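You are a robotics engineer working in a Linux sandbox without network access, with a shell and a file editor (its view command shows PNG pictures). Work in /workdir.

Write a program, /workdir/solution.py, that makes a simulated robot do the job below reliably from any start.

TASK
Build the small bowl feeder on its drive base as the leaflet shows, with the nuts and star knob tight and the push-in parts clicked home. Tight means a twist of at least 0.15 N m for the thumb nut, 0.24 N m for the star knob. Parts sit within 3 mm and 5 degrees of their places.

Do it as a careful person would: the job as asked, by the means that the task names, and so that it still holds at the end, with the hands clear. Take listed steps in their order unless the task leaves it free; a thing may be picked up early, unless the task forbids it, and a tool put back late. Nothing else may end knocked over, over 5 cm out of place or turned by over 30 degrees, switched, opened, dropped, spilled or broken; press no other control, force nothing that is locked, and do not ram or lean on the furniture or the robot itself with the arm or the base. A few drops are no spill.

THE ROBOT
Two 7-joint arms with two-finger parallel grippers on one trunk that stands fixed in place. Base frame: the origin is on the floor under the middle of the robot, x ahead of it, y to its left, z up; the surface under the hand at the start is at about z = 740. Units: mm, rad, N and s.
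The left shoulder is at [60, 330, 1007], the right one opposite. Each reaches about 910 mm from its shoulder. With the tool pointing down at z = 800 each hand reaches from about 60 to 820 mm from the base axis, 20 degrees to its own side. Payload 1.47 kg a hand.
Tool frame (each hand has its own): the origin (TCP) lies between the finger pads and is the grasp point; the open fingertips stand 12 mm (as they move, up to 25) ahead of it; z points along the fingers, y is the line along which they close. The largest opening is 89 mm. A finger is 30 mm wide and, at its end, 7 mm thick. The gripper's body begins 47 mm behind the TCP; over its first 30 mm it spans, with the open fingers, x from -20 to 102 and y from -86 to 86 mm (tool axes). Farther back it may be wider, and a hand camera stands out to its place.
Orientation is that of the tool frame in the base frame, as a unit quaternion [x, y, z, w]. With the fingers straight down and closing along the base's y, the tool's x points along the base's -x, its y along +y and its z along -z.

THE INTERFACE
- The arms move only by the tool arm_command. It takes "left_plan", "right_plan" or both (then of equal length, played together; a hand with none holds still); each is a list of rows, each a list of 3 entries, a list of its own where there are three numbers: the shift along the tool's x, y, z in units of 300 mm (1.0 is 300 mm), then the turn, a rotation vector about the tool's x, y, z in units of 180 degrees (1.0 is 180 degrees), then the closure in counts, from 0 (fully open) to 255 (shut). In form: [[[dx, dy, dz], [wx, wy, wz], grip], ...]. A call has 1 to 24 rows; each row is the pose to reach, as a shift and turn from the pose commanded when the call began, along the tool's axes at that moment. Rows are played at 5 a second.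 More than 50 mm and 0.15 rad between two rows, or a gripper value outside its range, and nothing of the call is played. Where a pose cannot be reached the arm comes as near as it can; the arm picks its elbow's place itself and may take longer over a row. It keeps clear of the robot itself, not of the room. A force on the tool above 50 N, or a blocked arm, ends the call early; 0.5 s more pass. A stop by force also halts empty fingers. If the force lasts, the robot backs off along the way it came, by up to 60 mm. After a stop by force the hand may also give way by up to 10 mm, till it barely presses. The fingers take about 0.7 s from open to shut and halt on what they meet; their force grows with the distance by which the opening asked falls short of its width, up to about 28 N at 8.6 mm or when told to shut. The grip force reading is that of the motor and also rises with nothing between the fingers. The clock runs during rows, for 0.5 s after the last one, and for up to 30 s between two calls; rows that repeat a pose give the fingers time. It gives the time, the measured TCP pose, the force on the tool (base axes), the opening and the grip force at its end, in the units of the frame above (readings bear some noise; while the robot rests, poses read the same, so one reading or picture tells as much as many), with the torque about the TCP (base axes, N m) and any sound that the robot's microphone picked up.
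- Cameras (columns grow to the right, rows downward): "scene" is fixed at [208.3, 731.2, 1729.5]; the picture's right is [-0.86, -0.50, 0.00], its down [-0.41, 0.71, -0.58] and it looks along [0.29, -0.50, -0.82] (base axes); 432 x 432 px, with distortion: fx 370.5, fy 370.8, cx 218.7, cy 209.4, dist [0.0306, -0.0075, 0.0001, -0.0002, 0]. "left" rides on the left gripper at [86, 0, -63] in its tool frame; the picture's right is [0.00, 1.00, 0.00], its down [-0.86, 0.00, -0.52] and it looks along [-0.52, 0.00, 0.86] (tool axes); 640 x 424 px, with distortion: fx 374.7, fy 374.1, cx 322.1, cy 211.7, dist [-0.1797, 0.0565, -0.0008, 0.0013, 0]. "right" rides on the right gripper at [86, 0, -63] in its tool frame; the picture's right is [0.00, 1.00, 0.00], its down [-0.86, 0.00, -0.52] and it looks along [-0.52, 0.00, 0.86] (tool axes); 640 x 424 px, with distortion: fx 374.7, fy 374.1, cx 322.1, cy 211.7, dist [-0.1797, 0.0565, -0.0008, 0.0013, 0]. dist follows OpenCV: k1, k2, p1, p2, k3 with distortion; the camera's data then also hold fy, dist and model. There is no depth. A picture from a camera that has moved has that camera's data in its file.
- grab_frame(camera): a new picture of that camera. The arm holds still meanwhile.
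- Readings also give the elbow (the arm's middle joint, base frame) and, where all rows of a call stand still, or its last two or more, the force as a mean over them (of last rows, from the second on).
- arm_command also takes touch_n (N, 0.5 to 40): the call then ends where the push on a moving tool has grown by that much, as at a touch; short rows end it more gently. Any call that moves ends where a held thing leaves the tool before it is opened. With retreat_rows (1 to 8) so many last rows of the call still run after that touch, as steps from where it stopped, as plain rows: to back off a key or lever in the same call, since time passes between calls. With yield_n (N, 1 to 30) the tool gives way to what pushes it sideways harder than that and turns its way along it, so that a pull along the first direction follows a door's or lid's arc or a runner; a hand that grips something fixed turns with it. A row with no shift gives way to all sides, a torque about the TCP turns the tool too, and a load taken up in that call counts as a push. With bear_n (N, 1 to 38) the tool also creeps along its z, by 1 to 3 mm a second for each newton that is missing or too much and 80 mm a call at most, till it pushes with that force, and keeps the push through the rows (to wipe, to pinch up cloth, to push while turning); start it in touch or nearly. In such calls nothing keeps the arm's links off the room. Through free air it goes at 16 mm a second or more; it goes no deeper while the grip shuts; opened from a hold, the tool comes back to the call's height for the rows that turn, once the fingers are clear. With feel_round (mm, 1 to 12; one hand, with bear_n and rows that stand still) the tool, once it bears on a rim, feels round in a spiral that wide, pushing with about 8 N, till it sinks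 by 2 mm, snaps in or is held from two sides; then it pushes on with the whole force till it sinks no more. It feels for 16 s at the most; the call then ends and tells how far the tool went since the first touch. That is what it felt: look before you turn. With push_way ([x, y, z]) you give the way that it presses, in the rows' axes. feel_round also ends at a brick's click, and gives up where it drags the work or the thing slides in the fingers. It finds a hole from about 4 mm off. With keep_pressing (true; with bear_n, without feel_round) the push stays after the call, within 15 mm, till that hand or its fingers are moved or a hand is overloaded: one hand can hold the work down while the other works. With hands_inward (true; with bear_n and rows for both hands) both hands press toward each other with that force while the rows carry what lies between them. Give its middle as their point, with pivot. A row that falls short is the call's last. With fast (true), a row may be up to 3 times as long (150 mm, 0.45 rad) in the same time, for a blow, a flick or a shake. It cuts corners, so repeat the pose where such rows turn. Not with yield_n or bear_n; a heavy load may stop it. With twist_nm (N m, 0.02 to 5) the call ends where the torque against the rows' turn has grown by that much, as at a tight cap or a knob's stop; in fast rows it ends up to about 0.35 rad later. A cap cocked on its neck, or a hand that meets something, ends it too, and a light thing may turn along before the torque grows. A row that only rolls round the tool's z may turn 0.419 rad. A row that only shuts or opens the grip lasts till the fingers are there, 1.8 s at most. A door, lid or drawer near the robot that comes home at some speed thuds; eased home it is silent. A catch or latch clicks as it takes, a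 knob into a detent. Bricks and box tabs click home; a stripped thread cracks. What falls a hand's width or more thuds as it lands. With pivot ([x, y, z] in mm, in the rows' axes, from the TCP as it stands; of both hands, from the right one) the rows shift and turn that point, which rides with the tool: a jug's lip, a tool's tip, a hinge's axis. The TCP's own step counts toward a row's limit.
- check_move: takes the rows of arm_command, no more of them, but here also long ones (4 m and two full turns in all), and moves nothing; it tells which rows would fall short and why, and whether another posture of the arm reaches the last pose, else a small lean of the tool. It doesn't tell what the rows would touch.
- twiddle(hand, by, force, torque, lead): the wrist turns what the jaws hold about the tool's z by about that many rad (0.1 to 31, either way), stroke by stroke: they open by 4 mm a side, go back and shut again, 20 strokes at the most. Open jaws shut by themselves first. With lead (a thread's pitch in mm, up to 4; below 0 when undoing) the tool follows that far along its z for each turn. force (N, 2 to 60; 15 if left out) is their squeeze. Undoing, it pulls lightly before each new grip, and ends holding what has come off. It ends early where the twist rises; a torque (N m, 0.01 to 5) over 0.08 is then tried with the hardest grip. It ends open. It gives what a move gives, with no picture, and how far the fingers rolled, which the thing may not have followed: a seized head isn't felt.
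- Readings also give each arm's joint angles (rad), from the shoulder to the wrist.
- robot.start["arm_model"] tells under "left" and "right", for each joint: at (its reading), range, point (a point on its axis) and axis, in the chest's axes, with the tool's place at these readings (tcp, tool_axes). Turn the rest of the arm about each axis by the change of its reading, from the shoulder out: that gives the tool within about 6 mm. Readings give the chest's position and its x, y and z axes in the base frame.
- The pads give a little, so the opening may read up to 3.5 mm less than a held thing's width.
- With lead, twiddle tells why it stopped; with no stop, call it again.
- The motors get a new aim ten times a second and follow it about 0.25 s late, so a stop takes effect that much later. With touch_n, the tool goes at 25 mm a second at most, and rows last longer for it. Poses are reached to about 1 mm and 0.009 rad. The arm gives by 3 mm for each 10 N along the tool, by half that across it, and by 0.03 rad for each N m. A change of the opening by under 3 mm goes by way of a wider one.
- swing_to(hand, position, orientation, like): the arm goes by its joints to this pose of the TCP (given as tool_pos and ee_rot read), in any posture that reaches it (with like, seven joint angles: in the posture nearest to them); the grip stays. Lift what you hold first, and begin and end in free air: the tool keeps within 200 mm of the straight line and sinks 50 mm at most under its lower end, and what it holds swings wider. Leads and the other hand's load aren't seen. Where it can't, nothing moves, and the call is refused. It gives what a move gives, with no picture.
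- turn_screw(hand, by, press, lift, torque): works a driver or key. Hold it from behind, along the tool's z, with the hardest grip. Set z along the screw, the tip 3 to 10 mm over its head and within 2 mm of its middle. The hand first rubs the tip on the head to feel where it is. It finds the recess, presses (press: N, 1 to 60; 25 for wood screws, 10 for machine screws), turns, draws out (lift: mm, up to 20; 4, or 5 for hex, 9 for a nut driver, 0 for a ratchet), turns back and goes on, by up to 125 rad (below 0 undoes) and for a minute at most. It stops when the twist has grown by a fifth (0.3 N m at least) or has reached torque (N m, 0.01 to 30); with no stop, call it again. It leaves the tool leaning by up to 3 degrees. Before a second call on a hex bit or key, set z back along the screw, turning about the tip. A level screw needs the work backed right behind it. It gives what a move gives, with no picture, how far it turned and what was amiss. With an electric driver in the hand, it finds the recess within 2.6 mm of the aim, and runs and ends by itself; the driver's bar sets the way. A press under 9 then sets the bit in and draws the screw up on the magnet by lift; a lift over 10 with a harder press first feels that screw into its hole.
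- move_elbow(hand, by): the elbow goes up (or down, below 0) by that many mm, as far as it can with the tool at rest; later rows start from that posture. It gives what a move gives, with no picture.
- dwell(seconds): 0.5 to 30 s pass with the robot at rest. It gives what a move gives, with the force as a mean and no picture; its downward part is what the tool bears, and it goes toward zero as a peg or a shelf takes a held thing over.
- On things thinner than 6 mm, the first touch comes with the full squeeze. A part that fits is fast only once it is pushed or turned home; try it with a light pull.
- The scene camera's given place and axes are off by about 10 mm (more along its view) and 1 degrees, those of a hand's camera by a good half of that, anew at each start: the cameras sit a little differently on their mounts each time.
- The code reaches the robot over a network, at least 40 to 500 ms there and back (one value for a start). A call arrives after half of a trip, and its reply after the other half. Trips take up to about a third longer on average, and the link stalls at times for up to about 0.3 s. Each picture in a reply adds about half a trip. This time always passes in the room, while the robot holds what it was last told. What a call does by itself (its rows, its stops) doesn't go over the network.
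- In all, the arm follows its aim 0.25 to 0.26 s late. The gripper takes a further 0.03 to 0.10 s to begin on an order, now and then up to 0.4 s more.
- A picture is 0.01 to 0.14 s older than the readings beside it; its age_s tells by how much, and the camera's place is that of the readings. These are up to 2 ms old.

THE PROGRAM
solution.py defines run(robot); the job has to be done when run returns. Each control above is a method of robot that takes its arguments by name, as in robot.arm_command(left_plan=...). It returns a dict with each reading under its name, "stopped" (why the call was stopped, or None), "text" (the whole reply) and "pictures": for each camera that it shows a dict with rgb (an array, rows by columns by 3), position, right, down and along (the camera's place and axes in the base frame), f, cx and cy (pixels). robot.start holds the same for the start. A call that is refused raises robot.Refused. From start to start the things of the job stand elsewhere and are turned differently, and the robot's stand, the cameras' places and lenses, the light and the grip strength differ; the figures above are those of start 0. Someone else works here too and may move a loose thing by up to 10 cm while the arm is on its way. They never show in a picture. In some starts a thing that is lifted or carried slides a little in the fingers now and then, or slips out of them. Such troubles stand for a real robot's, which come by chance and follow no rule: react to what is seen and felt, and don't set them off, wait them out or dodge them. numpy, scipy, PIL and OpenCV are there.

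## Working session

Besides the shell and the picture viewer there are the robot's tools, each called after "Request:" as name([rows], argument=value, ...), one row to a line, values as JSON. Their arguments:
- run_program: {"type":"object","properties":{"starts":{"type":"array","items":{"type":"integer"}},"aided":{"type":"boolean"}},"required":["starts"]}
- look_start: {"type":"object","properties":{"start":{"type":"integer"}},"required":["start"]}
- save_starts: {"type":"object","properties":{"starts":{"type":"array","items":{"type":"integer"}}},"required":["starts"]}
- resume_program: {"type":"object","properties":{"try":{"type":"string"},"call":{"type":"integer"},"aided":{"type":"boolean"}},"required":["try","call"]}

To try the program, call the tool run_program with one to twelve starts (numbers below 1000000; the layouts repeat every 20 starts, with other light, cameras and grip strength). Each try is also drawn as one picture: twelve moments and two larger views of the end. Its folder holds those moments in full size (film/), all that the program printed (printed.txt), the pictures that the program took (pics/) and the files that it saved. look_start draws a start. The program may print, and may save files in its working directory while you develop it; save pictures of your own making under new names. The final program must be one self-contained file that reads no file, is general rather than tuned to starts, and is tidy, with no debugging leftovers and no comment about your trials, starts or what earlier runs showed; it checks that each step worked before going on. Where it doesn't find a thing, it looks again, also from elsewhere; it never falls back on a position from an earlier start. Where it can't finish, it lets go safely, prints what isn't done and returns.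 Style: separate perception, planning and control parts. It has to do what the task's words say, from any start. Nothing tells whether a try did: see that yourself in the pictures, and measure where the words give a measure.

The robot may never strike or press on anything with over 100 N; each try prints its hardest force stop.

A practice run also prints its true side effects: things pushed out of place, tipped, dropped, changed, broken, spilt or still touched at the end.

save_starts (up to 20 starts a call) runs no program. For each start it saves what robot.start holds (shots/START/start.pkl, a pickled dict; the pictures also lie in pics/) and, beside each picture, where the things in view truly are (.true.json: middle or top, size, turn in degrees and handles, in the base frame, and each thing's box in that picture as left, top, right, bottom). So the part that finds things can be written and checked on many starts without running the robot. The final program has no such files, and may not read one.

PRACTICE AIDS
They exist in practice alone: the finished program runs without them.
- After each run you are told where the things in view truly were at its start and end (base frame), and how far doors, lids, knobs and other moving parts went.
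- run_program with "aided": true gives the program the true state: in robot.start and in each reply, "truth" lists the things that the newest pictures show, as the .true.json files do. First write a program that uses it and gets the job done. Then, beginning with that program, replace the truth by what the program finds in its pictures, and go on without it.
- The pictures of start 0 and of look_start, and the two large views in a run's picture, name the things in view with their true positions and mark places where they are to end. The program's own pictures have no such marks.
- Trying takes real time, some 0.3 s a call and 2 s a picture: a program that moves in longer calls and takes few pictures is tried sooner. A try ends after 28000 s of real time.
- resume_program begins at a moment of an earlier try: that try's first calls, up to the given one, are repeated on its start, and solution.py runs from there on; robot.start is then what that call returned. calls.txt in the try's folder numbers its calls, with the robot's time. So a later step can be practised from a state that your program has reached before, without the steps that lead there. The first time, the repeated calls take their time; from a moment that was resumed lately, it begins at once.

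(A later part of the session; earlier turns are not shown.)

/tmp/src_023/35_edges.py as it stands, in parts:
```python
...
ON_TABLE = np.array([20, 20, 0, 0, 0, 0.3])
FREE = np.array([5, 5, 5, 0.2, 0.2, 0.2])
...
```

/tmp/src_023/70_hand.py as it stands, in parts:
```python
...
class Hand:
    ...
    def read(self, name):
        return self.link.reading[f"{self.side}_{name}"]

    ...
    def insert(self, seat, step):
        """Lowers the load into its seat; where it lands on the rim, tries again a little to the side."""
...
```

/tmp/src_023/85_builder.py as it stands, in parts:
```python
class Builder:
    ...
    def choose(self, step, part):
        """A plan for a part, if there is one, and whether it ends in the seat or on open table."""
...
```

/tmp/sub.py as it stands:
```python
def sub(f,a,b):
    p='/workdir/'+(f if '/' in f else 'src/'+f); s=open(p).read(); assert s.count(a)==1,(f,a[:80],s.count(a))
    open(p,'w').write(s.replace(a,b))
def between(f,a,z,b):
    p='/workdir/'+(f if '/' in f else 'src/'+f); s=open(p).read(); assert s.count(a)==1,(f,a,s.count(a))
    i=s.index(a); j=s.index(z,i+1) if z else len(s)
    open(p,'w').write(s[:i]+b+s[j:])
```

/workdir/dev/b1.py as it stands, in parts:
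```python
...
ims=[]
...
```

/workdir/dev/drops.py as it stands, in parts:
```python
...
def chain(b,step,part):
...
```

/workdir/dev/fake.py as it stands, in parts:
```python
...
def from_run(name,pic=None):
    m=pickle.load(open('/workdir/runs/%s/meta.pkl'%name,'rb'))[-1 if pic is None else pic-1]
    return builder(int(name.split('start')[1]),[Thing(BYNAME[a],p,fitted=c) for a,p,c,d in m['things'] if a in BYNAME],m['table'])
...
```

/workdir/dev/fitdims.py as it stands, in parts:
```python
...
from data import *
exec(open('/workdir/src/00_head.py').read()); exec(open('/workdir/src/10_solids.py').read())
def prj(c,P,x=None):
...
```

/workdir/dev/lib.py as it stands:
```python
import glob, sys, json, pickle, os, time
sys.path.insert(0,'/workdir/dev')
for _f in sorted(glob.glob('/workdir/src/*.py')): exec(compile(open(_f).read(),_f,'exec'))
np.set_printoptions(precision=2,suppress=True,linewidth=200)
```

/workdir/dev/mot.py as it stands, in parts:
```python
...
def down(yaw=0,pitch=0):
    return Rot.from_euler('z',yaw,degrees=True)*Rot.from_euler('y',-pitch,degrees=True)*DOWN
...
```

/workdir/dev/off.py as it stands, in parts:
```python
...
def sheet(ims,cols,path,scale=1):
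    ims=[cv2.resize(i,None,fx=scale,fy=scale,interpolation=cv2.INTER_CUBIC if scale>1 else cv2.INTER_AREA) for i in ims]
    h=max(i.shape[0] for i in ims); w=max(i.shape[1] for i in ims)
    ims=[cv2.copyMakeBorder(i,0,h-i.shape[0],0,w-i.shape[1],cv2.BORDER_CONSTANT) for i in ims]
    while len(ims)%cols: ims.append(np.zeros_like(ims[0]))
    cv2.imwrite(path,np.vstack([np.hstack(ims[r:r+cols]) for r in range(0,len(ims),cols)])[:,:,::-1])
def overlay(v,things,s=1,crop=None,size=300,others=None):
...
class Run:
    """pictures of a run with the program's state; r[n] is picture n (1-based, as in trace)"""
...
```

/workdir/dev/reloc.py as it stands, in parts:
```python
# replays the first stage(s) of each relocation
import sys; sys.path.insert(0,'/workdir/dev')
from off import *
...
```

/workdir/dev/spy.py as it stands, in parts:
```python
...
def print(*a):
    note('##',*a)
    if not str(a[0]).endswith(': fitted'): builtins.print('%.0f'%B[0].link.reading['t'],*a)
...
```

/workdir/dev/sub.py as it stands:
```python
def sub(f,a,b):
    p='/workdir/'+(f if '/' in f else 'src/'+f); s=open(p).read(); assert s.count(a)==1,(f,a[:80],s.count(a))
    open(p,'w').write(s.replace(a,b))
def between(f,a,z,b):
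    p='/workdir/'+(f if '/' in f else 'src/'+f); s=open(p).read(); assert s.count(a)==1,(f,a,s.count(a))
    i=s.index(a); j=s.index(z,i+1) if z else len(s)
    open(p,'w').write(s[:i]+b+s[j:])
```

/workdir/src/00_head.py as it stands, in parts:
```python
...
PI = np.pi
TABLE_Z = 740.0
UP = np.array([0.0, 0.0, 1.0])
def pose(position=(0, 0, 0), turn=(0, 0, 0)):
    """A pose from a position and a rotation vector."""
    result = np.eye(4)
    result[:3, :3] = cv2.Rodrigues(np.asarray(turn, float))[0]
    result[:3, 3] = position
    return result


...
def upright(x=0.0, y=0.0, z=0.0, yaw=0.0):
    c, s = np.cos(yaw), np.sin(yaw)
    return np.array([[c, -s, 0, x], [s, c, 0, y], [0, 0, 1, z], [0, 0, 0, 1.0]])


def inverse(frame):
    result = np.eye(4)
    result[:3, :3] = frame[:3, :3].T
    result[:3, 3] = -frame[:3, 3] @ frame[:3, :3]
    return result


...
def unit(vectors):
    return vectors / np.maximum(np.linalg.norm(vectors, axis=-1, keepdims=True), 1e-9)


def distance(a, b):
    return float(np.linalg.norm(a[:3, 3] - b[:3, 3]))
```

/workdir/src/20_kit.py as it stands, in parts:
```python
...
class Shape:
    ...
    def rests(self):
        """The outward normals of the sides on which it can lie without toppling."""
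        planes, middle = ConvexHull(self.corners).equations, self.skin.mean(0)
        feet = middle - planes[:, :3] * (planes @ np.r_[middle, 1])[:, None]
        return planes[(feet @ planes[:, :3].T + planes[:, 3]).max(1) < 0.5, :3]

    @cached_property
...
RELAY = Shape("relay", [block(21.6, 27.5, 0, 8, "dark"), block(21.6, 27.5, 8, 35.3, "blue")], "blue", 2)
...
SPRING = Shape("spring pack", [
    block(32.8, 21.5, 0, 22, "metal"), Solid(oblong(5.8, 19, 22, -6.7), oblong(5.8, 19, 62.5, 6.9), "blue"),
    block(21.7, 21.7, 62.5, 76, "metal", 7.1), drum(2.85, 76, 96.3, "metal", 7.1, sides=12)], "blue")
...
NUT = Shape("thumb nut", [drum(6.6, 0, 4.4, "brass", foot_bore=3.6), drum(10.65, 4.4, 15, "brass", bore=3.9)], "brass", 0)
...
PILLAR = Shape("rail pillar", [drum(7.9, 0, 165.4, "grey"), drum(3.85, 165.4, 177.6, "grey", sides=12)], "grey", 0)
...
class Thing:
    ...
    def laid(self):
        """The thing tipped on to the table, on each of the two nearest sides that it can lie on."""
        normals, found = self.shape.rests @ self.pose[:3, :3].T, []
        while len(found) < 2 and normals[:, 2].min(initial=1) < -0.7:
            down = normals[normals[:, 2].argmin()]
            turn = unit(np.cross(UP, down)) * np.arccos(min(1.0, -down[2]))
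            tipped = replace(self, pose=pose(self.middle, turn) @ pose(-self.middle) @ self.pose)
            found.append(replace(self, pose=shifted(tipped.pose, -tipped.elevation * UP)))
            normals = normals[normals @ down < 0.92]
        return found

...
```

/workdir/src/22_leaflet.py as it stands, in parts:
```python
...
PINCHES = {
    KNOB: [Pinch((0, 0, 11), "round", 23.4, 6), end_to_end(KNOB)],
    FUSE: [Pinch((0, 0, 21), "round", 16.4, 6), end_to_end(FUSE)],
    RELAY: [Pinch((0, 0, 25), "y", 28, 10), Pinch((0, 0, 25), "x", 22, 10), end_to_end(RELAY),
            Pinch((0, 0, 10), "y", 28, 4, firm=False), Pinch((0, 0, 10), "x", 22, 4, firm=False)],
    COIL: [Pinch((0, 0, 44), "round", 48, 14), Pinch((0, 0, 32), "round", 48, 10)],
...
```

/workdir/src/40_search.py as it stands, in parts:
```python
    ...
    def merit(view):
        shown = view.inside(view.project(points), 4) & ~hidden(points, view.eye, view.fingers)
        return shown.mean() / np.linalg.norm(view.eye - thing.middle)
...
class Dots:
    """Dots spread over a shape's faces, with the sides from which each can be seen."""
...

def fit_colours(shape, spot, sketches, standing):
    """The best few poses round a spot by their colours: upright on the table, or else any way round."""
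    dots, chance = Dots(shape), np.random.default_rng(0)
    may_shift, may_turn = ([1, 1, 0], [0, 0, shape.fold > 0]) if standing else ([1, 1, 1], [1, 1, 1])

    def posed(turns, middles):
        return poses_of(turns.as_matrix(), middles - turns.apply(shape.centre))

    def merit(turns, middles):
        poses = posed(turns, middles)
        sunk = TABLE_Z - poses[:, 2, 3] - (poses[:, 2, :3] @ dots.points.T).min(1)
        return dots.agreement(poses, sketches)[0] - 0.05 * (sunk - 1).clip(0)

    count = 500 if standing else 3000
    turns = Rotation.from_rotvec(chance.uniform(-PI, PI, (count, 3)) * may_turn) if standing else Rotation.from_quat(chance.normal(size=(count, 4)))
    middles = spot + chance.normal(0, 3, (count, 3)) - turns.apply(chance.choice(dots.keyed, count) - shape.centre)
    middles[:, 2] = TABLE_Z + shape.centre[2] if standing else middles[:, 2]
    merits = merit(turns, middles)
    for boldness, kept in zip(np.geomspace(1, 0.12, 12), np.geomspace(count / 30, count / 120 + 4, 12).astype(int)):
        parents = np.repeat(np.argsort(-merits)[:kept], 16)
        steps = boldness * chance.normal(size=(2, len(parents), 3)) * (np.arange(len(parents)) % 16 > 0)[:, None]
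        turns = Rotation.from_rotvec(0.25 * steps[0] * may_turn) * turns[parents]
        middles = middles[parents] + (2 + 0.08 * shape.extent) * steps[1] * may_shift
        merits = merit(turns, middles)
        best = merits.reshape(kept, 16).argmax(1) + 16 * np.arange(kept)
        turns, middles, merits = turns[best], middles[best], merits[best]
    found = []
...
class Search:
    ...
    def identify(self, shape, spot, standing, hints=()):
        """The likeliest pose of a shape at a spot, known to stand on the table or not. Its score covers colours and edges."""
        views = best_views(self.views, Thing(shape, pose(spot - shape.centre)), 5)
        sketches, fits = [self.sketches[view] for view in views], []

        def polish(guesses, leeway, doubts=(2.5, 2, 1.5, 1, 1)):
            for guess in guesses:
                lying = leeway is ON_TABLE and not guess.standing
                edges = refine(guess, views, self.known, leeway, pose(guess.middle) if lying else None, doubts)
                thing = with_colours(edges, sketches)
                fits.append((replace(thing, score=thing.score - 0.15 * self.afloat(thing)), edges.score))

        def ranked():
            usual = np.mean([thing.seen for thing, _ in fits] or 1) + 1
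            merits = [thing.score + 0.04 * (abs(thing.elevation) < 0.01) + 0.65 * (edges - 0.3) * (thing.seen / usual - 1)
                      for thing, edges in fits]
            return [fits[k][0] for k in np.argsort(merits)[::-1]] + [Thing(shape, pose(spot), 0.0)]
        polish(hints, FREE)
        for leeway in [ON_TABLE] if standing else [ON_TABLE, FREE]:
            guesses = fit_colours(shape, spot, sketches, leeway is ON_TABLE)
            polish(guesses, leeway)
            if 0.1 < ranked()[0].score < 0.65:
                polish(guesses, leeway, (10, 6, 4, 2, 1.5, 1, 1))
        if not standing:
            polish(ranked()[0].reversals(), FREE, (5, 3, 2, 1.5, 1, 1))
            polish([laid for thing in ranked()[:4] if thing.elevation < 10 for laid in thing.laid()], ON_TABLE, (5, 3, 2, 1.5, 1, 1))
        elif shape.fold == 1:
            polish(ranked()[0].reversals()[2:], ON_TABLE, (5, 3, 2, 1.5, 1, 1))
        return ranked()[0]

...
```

```bash
cd /workdir; cat > /tmp/e.py <<'E'
exec(open('/workdir/dev/sub.py').read())
between('40_search.py','def fit_colours(','    def posed(','''def fit_colours(shape, spot, sketches, rests):
    """The best few poses round a spot by their colours: on the table with one of some sides down, or else any way round."""
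    dots, chance = Dots(shape), np.random.default_rng(0)
    may_shift, may_turn = ([1, 1, 1], [1, 1, 1]) if rests is None else ([1, 1, 0], [0, 0, shape.fold > 0 or len(rests) > 1])

''')
between('40_search.py','    count = 500 if standing else 3000','    merits = merit(turns, middles)\n    for boldness','''    if rests is None:
        count, turns = 3000, Rotation.from_quat(chance.normal(size=(3000, 4)))
    else:
        count = 500 if len(rests) == 1 else 2000
        turns = Rotation.from_rotvec(chance.uniform(-PI, PI, (count, 3)) * may_turn) * turned_down(rests[np.arange(count) % len(rests)])
    middles = spot + chance.normal(0, 3, (count, 3)) - turns.apply(chance.choice(dots.keyed, count) - shape.centre)
    if rests is not None:
        middles[:, 2] = TABLE_Z - (turns.as_matrix()[:, 2] @ (shape.corners - shape.centre).T).min(1)
''')
sub('00_head.py','''def distance(a, b):''','''def turned_down(directions):
    """The least turns that make directions point straight down."""
    return Rotation.from_rotvec(unit(np.cross(UP, directions) + [1e-8, 0, 0]) * np.arccos(-directions[..., 2:].clip(-1, 1)))


def distance(a, b):''')
sub('20_kit.py','''            turn = unit(np.cross(UP, down)) * np.arccos(min(1.0, -down[2]))
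            tipped = replace(self, pose=pose(self.middle, turn) @''','''            tipped = replace(self, pose=pose(self.middle, turned_down(down).as_rotvec()) @''')
sub('40_search.py','''        for leeway in [ON_TABLE] if standing else [ON_TABLE, FREE]:
            guesses = fit_colours(shape, spot, sketches, leeway is ON_TABLE)
''','''        for rests in [-UP[None]] if standing else [-UP[None], shape.rests, None]:
            guesses, leeway = fit_colours(shape, spot, sketches, rests), FREE if rests is None else ON_TABLE
''')
E
python /tmp/e.py; cat > /tmp/a.py <<'E'
import sys; sys.path.insert(0,'/workdir/dev')
from lib import *
for s in PINCHES:
    t=np.degrees(np.arccos(-s.rests[:,2].clip(-1,1))).round()
    print(s.name,dict(zip(*np.unique(t.astype(int),return_counts=True))).items().__repr__().replace('np.int64',''))
E
python /tmp/a.py; OMP_NUM_THREADS=1 timeout 560 python dev/reloc.py '023_start51' '023_start45'
```

```text
speed knob dict_items([((0), (22)), ((90), (48)), ((180), (22))])
fuse dict_items([((0), (22)), ((80), (48)), ((93), (48)), ((180), (22))])
relay dict_items([((0), (2)), ((90), (8)), ((180), (2))])
magnet coil dict_items([((0), (30)), ((90), (64)), ((180), (30))])
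spring pack dict_items([((0), (2)), ((89), (2)), ((90), (12)), ((103), (2))])
armature plate dict_items([((0), (25)), ((121), (3)), ((136), (6)), ((180), (10))])
thumb nut dict_items([((0), (22)), ((48), (48)), ((90), (48)), ((180), (22))])
feeder bowl dict_items([((0), (62)), ((79), (1)), ((80), (1)), ((84), (2)), ((85), (2)), ((87), (1)), ((90), (103)), ((176), (2)), ((177), (9))])
centre cone dict_items([((0), (30)), ((90), (64)), ((180), (30))])
star knob dict_items([((0), (22)), ((60), (12)), ((62), (12)), ((63), (12)), ((65), (6)), ((90), (36)), ((180), (16))])
rail pillar dict_items([((0), (22)), ((90), (48)), ((180), (10))])
feed rail dict_items([((0), (2)), ((90), (14)), ((103), (2)), ((179), (2)), ((180), (2))])
rail sensor dict_items([((0), (2)), ((90), (8)), ((174), (2)), ((176), (6)), ((177), (8)), ((180), (10))])
square post dict_items([((0), (2)), ((90), (8)), ((180), (2))])
level switch dict_items([((0), (2)), ((1), (2)), ((90), (12)), ((175), (2)), ((180), (2))])
10
023_start51 relay         was [347.   -4.7   0. ] tilt 0 (3 pics) | [346.9  -4.7   0. ] tilt 0 0.64 el -0.0 24s
023_start51 fuse          was [ 556.9 -134.     8.5] tilt 89 (6 pics) | [ 557.  -134.1    9. ] tilt 93 0.64 -> [ 557.2 -134.     9. ] tilt 93 0.64 el -0.0 25s
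023_start51 thumb nut     was [ 307.  -192.6   -0. ] tilt 0 (3 pics) | [ 306.8 -192.6    0. ] tilt 0 0.73 el -0.0 17s
023_start51 thumb nut     was [ 678.9 -398.     2.3] tilt 21 (6 pics) | [ 670.9 -404.1    4.8] tilt 48 0.73 -> [ 671.  -404.2    4.8] tilt 48 0.73 el -0.0 DIFF 19s
023_start51 spring pack   was [333.6 103.2  -0. ] tilt 0 (3 pics) | [333.7 103.1  -0. ] tilt 0 0.58 el -0.0 38s
023_start51 thumb nut     was [ 673.9 -403.    20.1] tilt 156 (6 pics) | [ 670.9 -404.     4.8] tilt 48 0.73 -> [ 670.9 -404.1    4.8] tilt 48 0.72 el 0.0 DIFF 17s
023_start51 thumb nut     was [ 673.5 -402.9   20. ] tilt 155 (30 pics) | [ 670.9 -403.9    4.8] tilt 48 0.73 -> [ 670.9 -404.     4.8] tilt 48 0.72 el -0.0 DIFF 18s
023_start45 rail pillar   was [483.9 236.6 266.5] tilt 136 (3 pics) | [ 214.1 -130.4    7.8] tilt 90 0.69 el -0.0 DIFF 5s
023_start45 spring pack   was [320.3 174.8  -0. ] tilt 0 (3 pics) | [320.2 174.8  -0. ] tilt 0 0.61 el -0.0 27s
023_start45 rail pillar   was [484.5 234.  263.4] tilt 136 (30 pics) | 22s
```

```bash
cd /workdir; cat > /tmp/e.py <<'E'
exec(open('/workdir/dev/sub.py').read())
sub('20_kit.py','''        return planes[(feet @ planes[:, :3].T + planes[:, 3]).max(1) < 0.5, :3]
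''','''        normals = planes[(feet @ planes[:, :3].T + planes[:, 3]).max(1) < 0.5, :3]
        return unit(np.unique(np.where(normals[:, 2:] < -0.99, -UP, normals).round(4), axis=0))
''')
E
python /tmp/e.py; (OMP_NUM_THREADS=1 python dev/reloc.py '023_start[2346]*' '023_start5[2-7]' '022_*' '020_*' > /tmp/reloc.txt 2>&1 &) ; grep -n "did not find its seat" -B48 -A22 runs/023_start56/trace.txt | cut -c1-150 | grep -v "seated" | awk 'NR<16 || NR>44'; grep -n "pick spring" runs/023_start56/trace.txt | cut -c1-170
```

```text
85- 225   438   held pic 39 [ 0. -0.  0.] [ 0. -0.  0.] 0.33 1132
86- 226   441     feel 3 [-0.8  1.2 15.7] F [1.0, 0.3, -3.0] w 22.3 
87- 230   446     feel 3 [-0.1  0.5 -0.1] F [-0.6, 2.2, -1.7] w 22.3 
88- 231   448     feel 8 [ 0.3  0.2 -0.2] F [0.4, 1.8, -1.6] w 22.3 
90- 235   451     placed pic 40 1 [-0.5 -0.1  0. ] (-0.2) 0.47
91- 235   451   inspect [ 0.1 -0.5  0. ] angle 0.8  (np.True_, np.True_, np.True_) 
92- 235   451 ## spring pack: fitted
93- 235   451 pick spring pack [429.7 112.8  -0. ] tilt 0 yaw 88 left cost 0.2 grip 0.0 lean 0 -> 0 to [453.9  50.1  40. ] tilt 0 yaw 30
94- 239   461   confirm spring pack pic 41 [ 0.2 -0.1 -0. ] 0.57
95- 245   469   gripped 22.1
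96- 248   474   held pic 42 [0. 0. 0.] [0. 0. 0.] 0.33 1031
98- 249   478     feel 3 [-0.3  0.4 17.4] F [0.9, -0.1, -1.4] w 22.1 
99- 253   483     feel 3 [ 0.2 -0.6  0.1] F [-0.8, -0.1, -2.4] w 22.1 
100- 254   484     feel 8 [ 0.4 -0.6 -0. ] F [0.0, 0.4, -1.8] w 22.1 
102- 258   487     placed pic 43 1 [ 0.7 -0.1 -0. ] (-0.0) 0.63
135- 380   629   set down [310.8 215.9  -0. ] tilt 0 yaw 143 0.16 lost
136- 380   629   relocate spring pack pic 48 [310.8 215.9  -0. ] tilt 0 yaw 143
137- 389   648   check plate 0.69/1391 pack 0.10/1404!
138- 389   648     identify spring pack [306.6 193.2  -0. ] tilt 0 yaw 150 0.51
139- 389   648     identify spring pack [475.4  34.   -0. ] tilt 0 yaw 47 0.19
140- 389   648     identify spring pack [477.7 -23.5  88.9] tilt 147 yaw 173 0.26
141- 389   648     identify spring pack [419.6 165.9 289.2] tilt 153 yaw -31 0.08
142- 389   648     identify spring pack [374.4 175.1 141.4] tilt 4 yaw 178 0.01
143- 401   689     identify spring pack [306.6 193.1  -0. ] tilt 0 yaw 150 0.59
144- 401   689   relocated spring pack [306.6 193.1  -0. ] tilt 0 yaw 150 pic 53 
145- 401   689 pick spring pack [306.6 193.1  -0. ] tilt 0 yaw 150 right cost 0.1 grip 0.0 lean 0 -> 0 to [454.  -39.9  40. ] tilt 0 yaw 150
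146- 405   708   confirm spring pack pic 54 [-0. -0.  0.] 0.48
147- 411   716   gripped 21.9
148- 414   722   held pic 55 [-0.  0.  0.] [ 0. -0. -0.] 0.40 930
151- 415   726     feel 3 [ 0.5  0.9 15.9] F [-0.2, 0.2, -1.3] w 21.9 
152- 419   731     feel 3 [-0.6 -0.2  1.6] F [0.0, 0.6, -2.8] w 21.9 
153- 420   732     feel 8 [ 0.1 -0.2  0.2] F [0.1, 0.4, -1.6] w 21.9 
155- 424   735     placed pic 56 1 [-0.1 -0.5 -0. ] (0.2) 0.58
82: 209   410 pick spring pack [634.9  -0.2  -0. ] tilt 0 yaw -41 right cost 0.2 grip 0.0 lean 0 -> 0 to [531.9   5.1  40. ] tilt 0 yaw -90
93: 235   451 pick spring pack [429.7 112.8  -0. ] tilt 0 yaw 88 left cost 0.2 grip 0.0 lean 0 -> 0 to [453.9  50.1  40. ] tilt 0 yaw 30
106: 258   487 pick spring pack [421.1 164.2  -0. ] tilt 0 yaw -91 left cost 0.4 grip 0.0 lean 0 -> 0 to [454.  -39.9  40. ] tilt 0 yaw 150
145: 401   689 pick spring pack [306.6 193.1  -0. ] tilt 0 yaw 150 right cost 0.1 grip 0.0 lean 0 -> 0 to [454.  -39.9  40. ] tilt 0 yaw 150
```

```bash
cd /workdir; sed -n 106,135p runs/023_start56/trace.txt | cut -c1-140; grep -n "pick relay" runs/023_start39/trace.txt | cut -c1-170;  grep -n "pick relay" -A12 runs/023_start39/trace.txt | cut -c1-140 | head -50
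```

```text
 258   487 pick spring pack [421.1 164.2  -0. ] tilt 0 yaw -91 left cost 0.4 grip 0.0 lean 0 -> 0 to [454.  -39.9  40. ] tilt 0 yaw 150
 264   500   confirm spring pack pic 44 [ 0.1  0.1 -0. ] 0.45
 269   507   gripped 22.0
 273   514   held pic 45 [ 0. -0.  0.] [-0. -0. -0.] 0.15 932
 273   514     seated spring pack pic 45 [-0.   0.3  0. ] 0.62 833
 273   514     seated spring pack pic 45 [-0.3  0.4 -0. ] 0.71 617
 274   520     feel 3 [-0.4 -0.8 27.2] F [-0.4, 0.4, -2.3] w 22.7 
 278   524     feel 3 [ 0.5 -1.  26.6] F [-0.4, 0.7, -1.9] w 22.7 
 282   528     feel 3 [-0.5  0.1 26.6] F [-0.4, 0.1, -2.1] w 22.7 
 287   533     feel 3 [-0.3 -1.4 26.5] F [0.1, -0.7, -1.9] w 22.7 
 291   537     feel 3 [ 1.1  1.2 26.1] F [0.0, -0.2, -2.6] w 22.7 
 296   542     feel 3 [-1.3 -0.6 26.7] F [0.8, -0.5, -2.3] w 22.7 
 301   546     feel 3 [ 1.8 -1.4 26.3] F [0.1, 0.4, -1.9] w 22.7 
 306   551     feel 3 [-1.5  2.1 26.1] F [-1.1, -0.1, -2.3] w 22.7 
 311   556     feel 3 [-0.3 -2.1 26.5] F [-0.1, -0.2, -2.1] w 22.7 
 316   561     feel 3 [ 0.7  0.5 26.4] F [1.1, 0.7, -0.9] w 22.7 
 321   566     feel 3 [-2.8  0.9 26.3] F [0.4, 0.4, -2.5] w 22.7 
 326   570     feel 3 [ 1.3 -1.4 26.4] F [0.7, -0.6, -1.8] w 22.7 
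 331   575     feel 3 [-0.9  4.1 26.3] F [0.2, -0.1, -1.8] w 22.7 
 336   580     feel 3 [-2.1 -2.  26.6] F [-0.3, 0.5, -2.1] w 22.7 
 341   585     feel 3 [ 3.6 -1.  26.4] F [-0.9, -0.8, -1.8] w 22.7 
 346   590     feel 3 [-0.5  1.8 26.1] F [-0.3, 0.4, -1.8] w 22.7 
 351   594     feel 3 [-1.  -3.3 26.4] F [-0.4, 0.1, -3.0] w 22.5 
 356   599     feel 3 [ 2.4  1.8 26.7] F [0.3, 0.9, -2.3] w 22.5 
 361   604     feel 3 [-3.6  0.  26.5] F [-0.6, -1.3, -2.4] w 22.5 
 366   609     feel 3 [ 2.8 -3.7 26.6] F [0.1, 0.2, -1.8] w 22.5 
 371   614     feel 3 [-1.2  4.6 26.5] F [-0.2, 0.4, -2.1] w 22.5 
 372   614 ## spring pack: the spring pack did not find its seat; setting it down
 375   621   held pic 46 [ 0. -0.  0.] [ 0. -0.  0.] 0.15 977
 380   629   set down [310.8 215.9  -0. ] tilt 0 yaw 143 0.16 lost
34: 115   256 pick relay [ 358.7 -102.8    0. ] tilt 0 yaw 2 right cost 0.1 grip 0.0 lean 0 -> 0 to [ 587.7 -165.    46. ] tilt 0 yaw 180
68: 234   401 pick relay [ 359.7 -580.     0. ] tilt 0 yaw 150 right cost 0.4 grip 0.3 lean 0 -> 0 to [ 587.7 -165.    46. ] tilt 0 yaw 180
34: 115   256 pick relay [ 358.7 -102.8    0. ] tilt 0 yaw 2 right cost 0.1 grip 0.0 lean 0 -> 0 to [ 587.7 -165.    46. ] tilt 0 yaw 180
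35- 118   264   confirm relay pic 25 [ 0.2 -0.2  0. ] 0.51
36- 124   272   gripped 28.0
37- 127   277   held pic 26 [-0.  0.  0.] [-0. -0. -0.] 0.41 727
38- 128   280     feel 3 [-1.1 -1.7 11.6] F [0.5, -0.2, -0.5] w 28.0 
39- 132   284     feel 3 [-0.4 -0.1  9.1] F [0.6, 0.7, -1.9] w 28.0 
40- 137   290     feel 3 [0.1 0.3 8.7] F [0.0, -2.4, -0.4] w 28.0 
41- 138   291     feel 8 [-0.1  0.1  8.1] F [-0.6, -2.3, 0.7] w 28.0 
42- 139   293     feel 12 [-0.   0.   6.4] F [-2.5, -1.9, 2.1] w 28.0 
43- 144   298     feel 3 [-0.4 -0.2  9. ] F [1.0, 2.6, -0.6] w 28.0 
44- 149   303     feel 3 [-0.   0.5  9. ] F [-2.3, -0.8, -0.2] w 28.0 
45- 154   309     feel 3 [-0.3  0.   8.1] F [1.3, 1.3, -0.3] w 28.0 
46- 155   310     feel 8 [-0.2 -0.3  7.4] F [1.1, 2.3, -0.4] w 28.0 
--
68: 234   401 pick relay [ 359.7 -580.     0. ] tilt 0 yaw 150 right cost 0.4 grip 0.3 lean 0 -> 0 to [ 587.7 -165.    46. ] tilt 0 yaw 180
69- 239   410   confirm relay pic 29 [ 0.3 -0.7 -0. ] 0.57
70- 244   417   gripped 21.8
71- 248   425   held pic 30 [-0. -0.  0.] [ 0.  0. -0.] 0.35 683
72- 249   428     feel 3 [ 0.5  0.1 11.6] F [0.2, 0.1, -0.2] w 21.8 
73- 253   432     feel 3 [ 0.4 -0.1  7.1] F [-0.9, -1.5, -0.1] w 21.8 
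74- 254   434     feel 8 [ 0.1 -0.2  5.6] F [-0.1, -1.0, -0.9] w 21.8 
75- 255   436     feel 8 [ 0.2 -0.1  5.4] F [0.0, -0.3, -0.1] w 21.8 
76- 256   438     feel 12 [ 0.3 -0.5  4.2] F [-0.1, -0.3, -1.9] w 21.8 
77- 257   440     feel 16 [ 0.3 -0.3  3.5] F [-0.6, -0.6, 0.0] w 21.8 
78- 258   442    call arm_command snap stopped in row 8 (right hand): the force on the tool changed by as much as was asked; the  
79- 258   442     feel 20 [ 0.6 -0.2 -0.1] F [-1.0, -0.4, 0.3] w 21.8 latched
80- 262   446     seated relay pic 31 [ 0.1 -0.2 -0. ] 0.64 414
```

```bash
cd /workdir; sed -n 46,67p runs/023_start39/trace.txt | cut -c1-140; cat > /tmp/a.py <<'E'
import sys; sys.path.insert(0,'/workdir/dev')
from off import *
r=Run('023_start56'); ims=[]
v=r[44]; t=min([t for t in v.things if t.shape is SPRING],key=lambda t:np.linalg.norm(t.middle-[421,164,790])); ims.append(overlay(v,[t],crop=t,size=400))
for n in (45,46):
    v=r[n]; ims.append(overlay(v,[v.held],crop=v.held,size=400))
r=Run('023_start39')
v=r[25]; t=[t for t in v.things if t.shape is RELAY][0]; ims.append(overlay(v,[t],crop=t,size=400))
for n in (26,27):
    v=r[n]; ims.append(overlay(v,[v.held],crop=v.held,size=400))
sheet(ims,3,'/workdir/v/a.png')
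E
OMP_NUM_THREADS=1 python /tmp/a.py
```

```text
 155   310     feel 8 [-0.2 -0.3  7.4] F [1.1, 2.3, -0.4] w 28.0 
 156   312     feel 12 [-0.6 -0.3  6. ] F [1.7, 2.2, -0.5] w 28.0 
 161   317     feel 3 [ 0.1 -0.1  8.8] F [-2.5, -0.4, -1.7] w 28.0 
 162   319     feel 8 [-0.1 -0.3  7.2] F [-1.3, 0.2, 0.4] w 28.0 
 163   321     feel 12 [-0.   0.   6.1] F [-2.3, 0.4, -1.8] w 28.0 
 168   326     feel 3 [-0.2  0.2  9.7] F [1.4, -2.6, -0.4] w 28.0 
 171   329     feel 3 [-0.6 -2.6  9.9] F [-0.9, -0.3, 0.5] w 28.0 
 174   332     feel 3 [ 2.2  0.9 10. ] F [0.3, 0.5, 0.5] w 28.0 
 179   337     feel 3 [-3.4  1.1 10. ] F [0.1, 0.0, 0.3] w 28.0 
 184   342     feel 3 [ 1.9 -2.5  9.9] F [-0.1, 0.6, 0.1] w 28.0 
 189   348     feel 3 [-0.   0.2  9. ] F [-1.7, -1.4, -1.0] w 28.0 
 194   353     feel 3 [-2.5 -1.6  9.8] F [0.0, -0.7, 0.2] w 28.0 
 199   358     feel 3 [ 2.5 -0.9  9.9] F [0.7, 0.0, 0.8] w 28.0 
 204   363     feel 3 [-2.   2.1  9.9] F [-0.1, -0.2, 0.2] w 28.0 
 207   366     feel 3 [-0.  -3.2 10. ] F [0.4, -0.6, 0.8] w 28.0 
 212   371     feel 3 [ 3.   1.3 10.1] F [-0.9, -0.1, 0.0] w 28.0 
 215   374     feel 3 [-3.1 -0.5 10. ] F [-0.2, 0.2, 0.3] w 28.0 
 219   379     feel 3 [ 2.3 -2.8  9.9] F [-0.4, 0.4, 0.2] w 28.0 
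 224   384     feel 3 [-0.2  3.7  9.9] F [1.1, 0.5, 0.3] w 28.0 
 225   385 ## relay: the relay did not find its seat; setting it down
 229   394   held pic 27 [-0.  0.  0.] [ 0. -0.  0.] 0.45 728
 234   401   set down [ 359.7 -580.     0. ] tilt 0 yaw 150 0.58 
```

View /workdir/v/a.png

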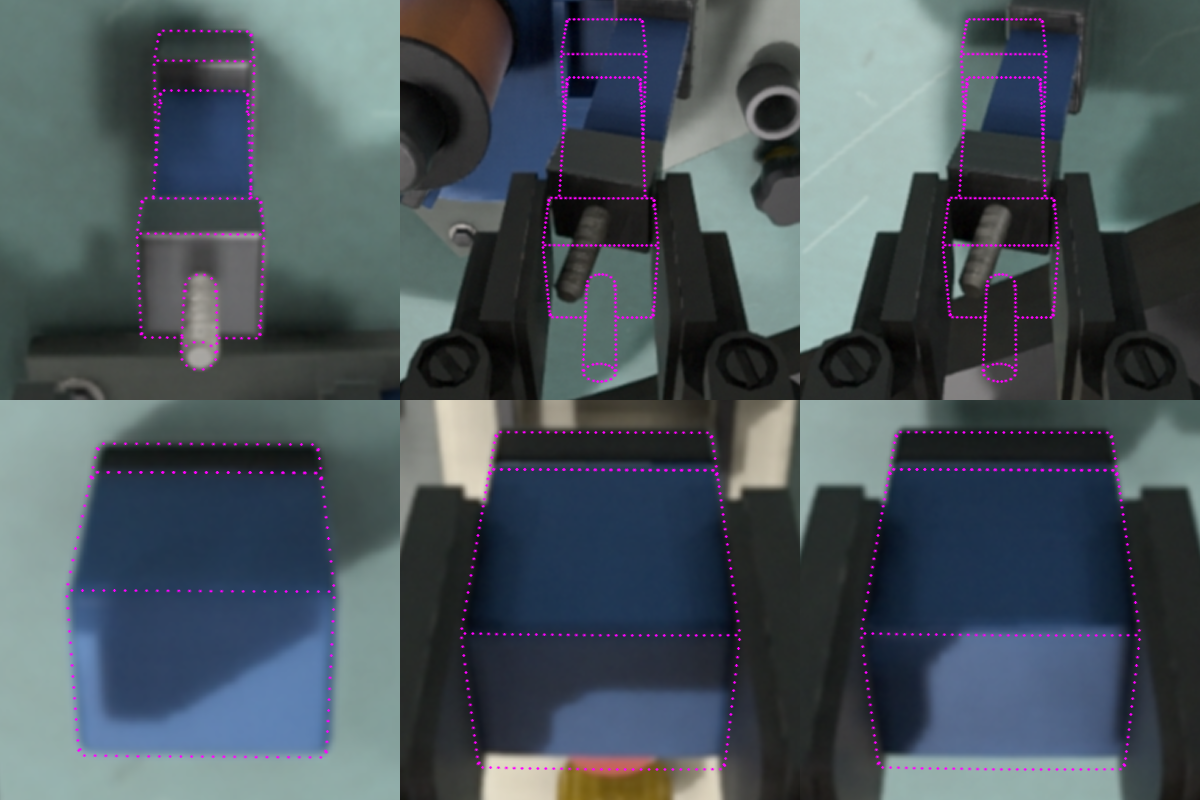

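```bash
cd /workdir; cat > /tmp/a.py <<'E'
import sys; sys.path.insert(0,'/workdir/dev')
from drops import *
b=from_run('023_start45',73)
step=[s for s in b.steps if s.shape is PILLAR][0]
part=[t for t in b.bench.things if t.shape is PILLAR and t.pose[2,3]>780][0]
d=unit(np.array([171-214.1,-54+130.4,0]))
part.pose=pose((214.1,-130.4,747.9),np.cross(UP,d)*PI/2); b.parts[step]=part
print(part.middle)
p,s=b.choose(step,part); print(p.pick,p.grasp.pinch,s,b.hands[p.arm].side,p.goal@inverse(p.grasp.pose))
print(chain(b,step,part))
b=from_run('023_start51',83)
step=[s for s in b.steps if s.shape is NUT][2]
part=[t for t in b.bench.things if t.shape is NUT and not t.fitted][0]
for yaw in range(0,360,45):
    part.pose=upright(675,-401,0,np.radians(yaw))@Thing(NUT,pose((0,0,745),(0,0.83,0))).laid()[0].pose; b.parts[step]=part
    print(chain(b,step,part))
E
OMP_NUM_THREADS=1 python /tmp/a.py; cut -c1-200 /tmp/reloc.txt
```

```text
[170.47 -53.06 747.9 ]
[[ -0.47   0.87   0.13 179.3 ]
 [  0.84   0.49  -0.23 -68.72]
 [ -0.26  -0.    -0.97 769.62]
 [  0.     0.     0.     1.  ]] Pinch(point=(0, 0, 65), axis='round', width=16, depth=7, floor=-inf, firm=False) False right [[  -0.    1.   -0.  408.]
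 [  -1.   -0.    0. -484.]
 [  -0.    0.    1.  740.]
 [   0.    0.    0.    1.]]
(True, ['tab 16/2.3 l15 ->t0', 'seat 0/0.0 l0'])
(True, ['tab 6/0.0 l3 ->t0', 'seat 0/0.0 l0'])
(True, ['tab 5/0.0 l22 ->t0', 'seat 0/0.0 l0'])
(True, ['tab 4/0.0 l22 ->t0', 'seat 0/0.0 l0'])
(True, ['tab 6/0.0 l-3 ->t0', 'seat 0/0.0 l0'])
(True, ['tab 6/0.0 l-3 ->t0', 'seat 0/0.0 l0'])
(True, ['tab 4/0.0 l-22 ->t0', 'seat 0/0.0 l0'])
(True, ['tab 4/0.0 l22 ->t0', 'seat 0/0.0 l0'])
(True, ['tab 5/0.0 l18 ->t0', 'seat 0/0.0 l0'])
66
023_start21 level switch  was [ 795.9 -350.7    0. ] tilt 0 (3 pics) | [ 795.9 -350.7    0. ] tilt 0 0.65 el 0.0 14s
023_start39 armature plate was [436.2 189.6   0. ] tilt 0 (3 pics) | [436.2 189.6   0. ] tilt 0 0.69 el -0.0 6s
023_start22 thumb nut     was [ 253.  -171.1   -0. ] tilt 0 (3 pics) | [ 253.1 -171.     0. ] tilt 0 0.64 el 0.0 23s
023_start45 rail pillar   was [483.9 236.6 266.5] tilt 136 (3 pics) | [ 214.1 -130.4    7.8] tilt 90 0.68 el -0.0 DIFF 6s
023_start45 spring pack   was [320.3 174.8  -0. ] tilt 0 (3 pics) | [320.2 174.8  -0. ] tilt 0 0.61 el -0.0 26s
023_start45 rail pillar   was [484.5 234.  263.4] tilt 136 (30 pics) | 22s
023_start54 relay         was [ 348.5 -133.6    0. ] tilt 0 (3 pics) | [ 348.5 -133.6    0. ] tilt 0 0.64 el -0.0 28s
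023_start68 level switch  was [ 335.2 -393.9    0. ] tilt 0 (6 pics) | [ 335.2 -393.9    0. ] tilt 0 0.51 -> [ 335.2 -393.8    0. ] tilt 0 0.54 el 0.0 39s
```

```bash
sleep 560; cut -c1-200 /tmp/reloc.txt | tail -n +10
```

```text
023_start54 relay         was [ 458.7 -279.2    0. ] tilt 0 (3 pics) | [ 458.7 -279.2    0. ] tilt 0 0.63 el -0.0 20s
023_start54 spring pack   was [663.5 -69.3  10.7] tilt 90 (6 pics) | [663.4 -69.2  10.9] tilt 90 0.67 -> [663.5 -69.3  10.8] tilt 90 0.63 el 0.0 44s
023_start54 spring pack   was [638.4 -55.8  11.6] tilt 90 (6 pics) | [638.5 -55.9  10.9] tilt 90 0.66 -> [638.3 -55.8  10.7] tilt 90 0.63 el -0.0 50s
023_start54 spring pack   was [597.6 130.3  11.5] tilt 90 (6 pics) | [597.9 130.   10.9] tilt 90 0.62 -> [597.7 130.3  10.9] tilt 90 0.58 el -0.0 40s
023_start54 feeder bowl   was [603.5 116.5   6.4] tilt 5 (6 pics) | [603.3 116.5   6.5] tilt 5 0.68 -> [603.5 116.5   6.4] tilt 5 0.68 el 0.1 32s
023_start55 centre cone   was [337.7  37.5   0. ] tilt 0 (3 pics) | [337.6  37.5   0. ] tilt 0 0.79 el 0.0 12s
023_start56 speed knob    was [ 369.3 -322.4    0. ] tilt 0 (3 pics) | [ 369.3 -322.3    0. ] tilt 0 0.77 el -0.0 16s
023_start56 spring pack   was [306.6 193.1  -0. ] tilt 0 (6 pics) | [306.6 193.2   0. ] tilt 0 0.51 -> [306.6 193.1  -0. ] tilt 0 0.59 el -0.0 39s
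023_start57 spring pack   was [605.7 140.6  -0. ] tilt 0 (3 pics) | [605.7 140.7  -0. ] tilt 0 0.58 el -0.0 30s
022_start37 relay         was [ 622.6 -380.8    0. ] tilt 0 (3 pics) | [ 623.  -380.8    0.3] tilt 1 0.56 el -0.0 13s
022_start37 relay         was [ 630.5 -467.4    0. ] tilt 0 (3 pics) | [ 630.5 -467.4    0. ] tilt 0 0.56 el -0.0 16s
022_start37 relay         was [ 590.8 -348.2   11.5] tilt 91 (6 pics) | [ 590.7 -348.1   10.8] tilt 90 0.65 -> [ 590.8 -348.2   10.8] tilt 90 0.62 el -0.0 26s
022_start38 thumb nut     was [391.4 -73.   15.6] tilt 180 (6 pics) | [391.3 -73.1  15. ] tilt 180 0.66 -> [391.4 -73.   15. ] tilt 180 0.67 el -0.0 24s
022_start38 thumb nut     was [ 516.2 -252.8   10.8] tilt 89 (6 pics) | [ 516.6 -252.9   10.6] tilt 90 0.74 -> [ 516.3 -252.9   10.6] tilt 90 0.74 el -0.0 28s
022_start40 thumb nut     was [ 523.2 -204.1    0. ] tilt 0 (3 pics) | [ 523.1 -204.     0. ] tilt 0 0.67 el -0.0 24s
022_start42 thumb nut     was [334.2 -58.7   0. ] tilt 0 (3 pics) | [334.3 -58.9   0. ] tilt 0 0.83 el 0.0 21s
022_start42 spring pack   was [284.8 244.1  11.3] tilt 90 (6 pics) | [284.8 243.9  10.7] tilt 90 0.57 -> [284.8 243.9  10.8] tilt 90 0.54 el -0.0 46s
022_start42 feeder bowl   was [509.6 240.4   0. ] tilt 0 (3 pics) | [509.7 240.4   0. ] tilt 0 0.57 el -0.0 13s
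022_start43 relay         was [813.2 -81.4  -0. ] tilt 0 (3 pics) | [813.  -81.7  -0. ] tilt 0 0.59 el -0.0 15s
022_start42 star knob     was [ 310.7 -414.1   -0. ] tilt 0 (3 pics) | [ 310.7 -414.1    0. ] tilt 0 0.64 el 0.0 30s
022_start44 spring pack   was [390.9 181.6  11.1] tilt 90 (6 pics) | [391.2 181.6  10.9] tilt 90 0.56 -> [391.  181.6  10.9] tilt 90 0.54 el -0.0 37s
022_start44 spring pack   was [408.6 142.4  11. ] tilt 90 (6 pics) | [408.6 142.4  10.9] tilt 90 0.62 -> [408.6 142.4  10.7] tilt 90 0.57 el 0.0 55s
022_start44 armature plate was [542.5  12.  115.9] tilt 4 (6 pics) | [542.5  11.9 115.9] tilt 4 0.59 -> [542.5  12.  115.9] tilt 4 0.59 el 111.3 28s
022_start44 spring pack   was [468.9 154.8  11.4] tilt 90 (6 pics) | [469.  154.9  10.8] tilt 90 0.65 -> [469.1 154.9  10.9] tilt 90 0.57 el -0.0 47s
022_start44 feeder bowl   was [528.3 193.8  -0. ] tilt 0 (3 pics) | [528.3 193.8   0. ] tilt 0 0.68 el -0.0 8s
022_start46 speed knob    was [ 374.5 -281.5    0. ] tilt 0 (3 pics) | [ 374.5 -281.5    0. ] tilt 0 0.80 el -0.0 11s
022_start47 fuse          was [ 502.1 -411.     8.5] tilt 90 (6 pics) | [ 501.8 -411.3    9. ] tilt 93 0.67 -> [ 502.1 -411.     8.5] tilt 90 0.69 el 0.2 22s
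022_start48 rail sensor   was [ 851.3 -328.     6.3] tilt 90 (6 pics) | [ 851.8 -328.3    5.8] tilt 90 0.81 -> [ 851.4 -328.     5.8] tilt 90 0.77 el -0.0 21s
022_start48 rail sensor   was [ 851.4 -328.5    6.5] tilt 91 (6 pics) | [ 851.9 -328.4    5.8] tilt 90 0.77 -> [ 851.7 -328.4    5.8] tilt 90 0.77 el -0.0 23s
022_start48 rail sensor   was [ 851.4 -328.4    6.3] tilt 90 (28 pics) | [ 851.7 -328.3    5.8] tilt 90 0.77 -> [ 851.5 -328.2    5.8] tilt 90 0.79 el -0.0 23s
022_start48 rail sensor   was [ 851.4 -328.3    6.2] tilt 90 (28 pics) | [ 851.6 -328.2    5.8] tilt 90 0.77 -> [ 851.4 -328.2    5.8] tilt 90 0.79 el 0.0 16s
022_start48 rail sensor   was [ 851.5 -328.5    6.2] tilt 90 (29 pics) | [ 851.9 -328.2    5.8] tilt 90 0.78 -> [ 851.6 -328.2    5.8] tilt 90 0.79 el -0.0 28s
022_start48 rail sensor   was [ 851.7 -328.3    6.2] tilt 90 (28 pics) | [ 851.8 -328.2    5.8] tilt 90 0.77 -> [ 851.6 -328.2    5.8] tilt 90 0.78 el -0.0 17s
022_start48 rail sensor   was [ 851.5 -328.4    6.3] tilt 90 (29 pics) | [ 851.7 -328.4    5.8] tilt 90 0.76 -> [ 851.5 -328.1    5.8] tilt 90 0.77 el -0.0 21s
022_start50 fuse          was [ 486.2 -415.2    9. ] tilt 90 (6 pics) | [ 486.2 -415.5    9. ] tilt 93 0.59 -> [ 486.2 -415.3    9. ] tilt 90 0.64 el 0.7 20s
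022_start50 fuse          was [ 400.6 -389.5    8.8] tilt 90 (6 pics) | [ 400.  -389.1    9. ] tilt 93 0.64 -> [ 400.5 -389.5    8.7] tilt 90 0.64 el 0.5 24s
022_start50 armature plate was [459.3 270.2  -0. ] tilt 0 (3 pics) | [459.3 270.3   0. ] tilt 0 0.71 el -0.0 9s
022_start50 rail pillar   was [ 344.2 -456.     7.8] tilt 90 (6 pics) | [ 344.6 -455.3    7.8] tilt 90 0.60 -> [ 344.3 -456.     7.8] tilt 90 0.62 el -0.0 22s
022_start50 rail pillar   was [ 613.7 -198.4    5.1] tilt 9 (6 pics) | [ 613.6 -198.2    4.9] tilt 9 0.59 -> [ 613.6 -198.3    5.1] tilt 9 0.57 el 3.8 35s
022_start53 level switch  was [ 771.8 -259.5    0. ] tilt 0 (3 pics) | [ 771.9 -259.5    0. ] tilt 0 0.62 el -0.0 16s
020_start17 relay         was [ 876.4 -360.6   -0. ] tilt 0 (3 pics) | [ 876.7 -360.5   -0. ] tilt 0 0.58 el -0.0 11s
020_start17 relay         was [ 876.5 -360.5   -0. ] tilt 0 (3 pics) | [ 876.7 -360.5    0. ] tilt 0 0.57 el -0.0 14s
020_start17 relay         was [ 876.6 -360.4    0. ] tilt 0 (5 pics) | [ 876.8 -360.4    0. ] tilt 0 0.57 -> [ 877.1 -360.6    0.3] tilt 1 0.60 el 0.0 23s
020_start17 relay         was [ 876.7 -360.4    0. ] tilt 0 (3 pics) | [ 876.8 -360.4    0. ] tilt 0 0.57 el -0.0 13s
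020_start17 relay         was [ 876.7 -360.5    0. ] tilt 0 (5 pics) | [ 876.8 -360.6    0. ] tilt 0 0.57 -> [ 876.8 -360.5    0. ] tilt 0 0.58 el -0.0 22s
```

```bash
cd /workdir; cut -c1-200 /tmp/reloc.txt | tail -n +54; pgrep -f dev/reloc.py | wc -l; grep -n "def identify" -A36 src/40_search.py
```

```text
020_start17 relay         was [ 876.7 -360.5    0. ] tilt 0 (5 pics) | [ 876.8 -360.6    0. ] tilt 0 0.57 -> [ 876.8 -360.5    0. ] tilt 0 0.58 el -0.0 22s
020_start17 relay         was [ 876.7 -360.6   -0. ] tilt 0 (5 pics) | [ 876.8 -360.6    0. ] tilt 0 0.57 -> [ 876.8 -360.6    0. ] tilt 0 0.59 el -0.0 20s
020_start17 relay         was [ 876.7 -360.4    0. ] tilt 0 (5 pics) | [ 876.8 -360.4    0. ] tilt 0 0.57 -> [ 876.8 -360.4    0. ] tilt 0 0.59 el -0.0 21s
020_start20 level switch  was [624. 226.   0.] tilt 0 (30 pics) | [521.6 499.   80.2] tilt 47 0.32 -> [513.4 476.6  44. ] tilt 180 0.14 el -0.0 DIFF 16s
020_start20 thumb nut     was [ 614.7 -298.8    7.9] tilt 165 (6 pics) | 17s
020_start20 feed rail     was [404.2 -71.6  16. ] tilt 168 (37 pics) | 35s
020_start20 thumb nut     was [ 616.5 -120.1   10.5] tilt 163 (6 pics) | 20s
020_start20 thumb nut     was [ 614.2 -300.1    9.9] tilt 142 (16 pics) | 20s
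020_start20 thumb nut     was [ 615.1 -120.4   11.7] tilt 156 (6 pics) | 22s
020_start20 thumb nut     was [ 613.2 -300.1   10. ] tilt 145 (16 pics) | [ 573.8 -190.9  212.8] tilt 128 0.27 -> [ 595.  -208.1   10.6] tilt 90 0.25 el -0.0 DIFF 24s
020_start29 fuse          was [ 467.5 -324.3    0. ] tilt 0 (3 pics) | [ 467.7 -324.4    0. ] tilt 0 0.70 el -0.0 11s
020_start31 thumb nut     was [ 666.2 -353.9    0. ] tilt 0 (3 pics) | [ 666.2 -353.9    0. ] tilt 0 0.83 el 0.0 15s
020_start32 feeder bowl   was [539.9 402.2   0. ] tilt 0 (3 pics) | [540.  402.1   0. ] tilt 0 0.66 el -0.0 8s
020_start31 square post   was [ 564.6 -321.1    4.7] tilt 7 (6 pics) | [ 564.6 -321.1    4.8] tilt 7 0.67 -> [ 564.4 -321.3    4.8] tilt 7 0.58 el 3.7 39s
0
173:    def identify(self, shape, spot, standing, hints=()):
174-        """The likeliest pose of a shape at a spot, known to stand on the table or not. Its score covers colours and edges."""
175-        views = best_views(self.views, Thing(shape, pose(spot - shape.centre)), 5)
176-        sketches, fits = [self.sketches[view] for view in views], []
177-
178-        def polish(guesses, leeway, doubts=(2.5, 2, 1.5, 1, 1)):
179-            for guess in guesses:
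180-                lying = leeway is ON_TABLE and not guess.standing
181-                edges = refine(guess, views, self.known, leeway, pose(guess.middle) if lying else None, doubts)
182-                thing = with_colours(edges, sketches)
183-                fits.append((replace(thing, score=thing.score - 0.15 * self.afloat(thing)), edges.score))
184-
185-        def ranked():
186-            usual = np.mean([thing.seen for thing, _ in fits] or 1) + 1
187-            merits = [thing.score + 0.04 * (abs(thing.elevation) < 0.01) + 0.65 * (edges - 0.3) * (thing.seen / usual - 1)
188-                      for thing, edges in fits]
189-            return [fits[k][0] for k in np.argsort(merits)[::-1]] + [Thing(shape, pose(spot), 0.0)]
190-        polish(hints, FREE)
191-        for rests in [-UP[None]] if standing else [-UP[None], shape.rests, None]:
192-            guesses, leeway = fit_colours(shape, spot, sketches, rests), FREE if rests is None else ON_TABLE
193-            polish(guesses, leeway)
194-            if 0.1 < ranked()[0].score < 0.65:
195-                polish(guesses, leeway, (10, 6, 4, 2, 1.5, 1, 1))
196-        if not standing:
197-            polish(ranked()[0].reversals(), FREE, (5, 3, 2, 1.5, 1, 1))
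198-            polish([laid for thing in ranked()[:4] if thing.elevation < 10 for laid in thing.laid()], ON_TABLE, (5, 3, 2, 1.5, 1, 1))
199-        elif shape.fold == 1:
200-            polish(ranked()[0].reversals()[2:], ON_TABLE, (5, 3, 2, 1.5, 1, 1))
201-        return ranked()[0]
202-
203-    def candidates(self, shape, count, area, standing):
204-        heights = Dots(shape).keyed[:, 2]
205-        levels = [min(40.0, (heights.mean() + heights.max()) / 2)] if standing else np.arange(6, 215, 8)
206-        found = []
207-        for spot in patches(shape, self.sketches.values(), area, TABLE_Z + np.array(levels))[:count + 4]:
208-            sure = [thing for thing in found if thing.score > self.SURE]
209-            if len(sure) <= count and all(np.linalg.norm(thing.middle - spot) > shape.extent for thing in sure):
```

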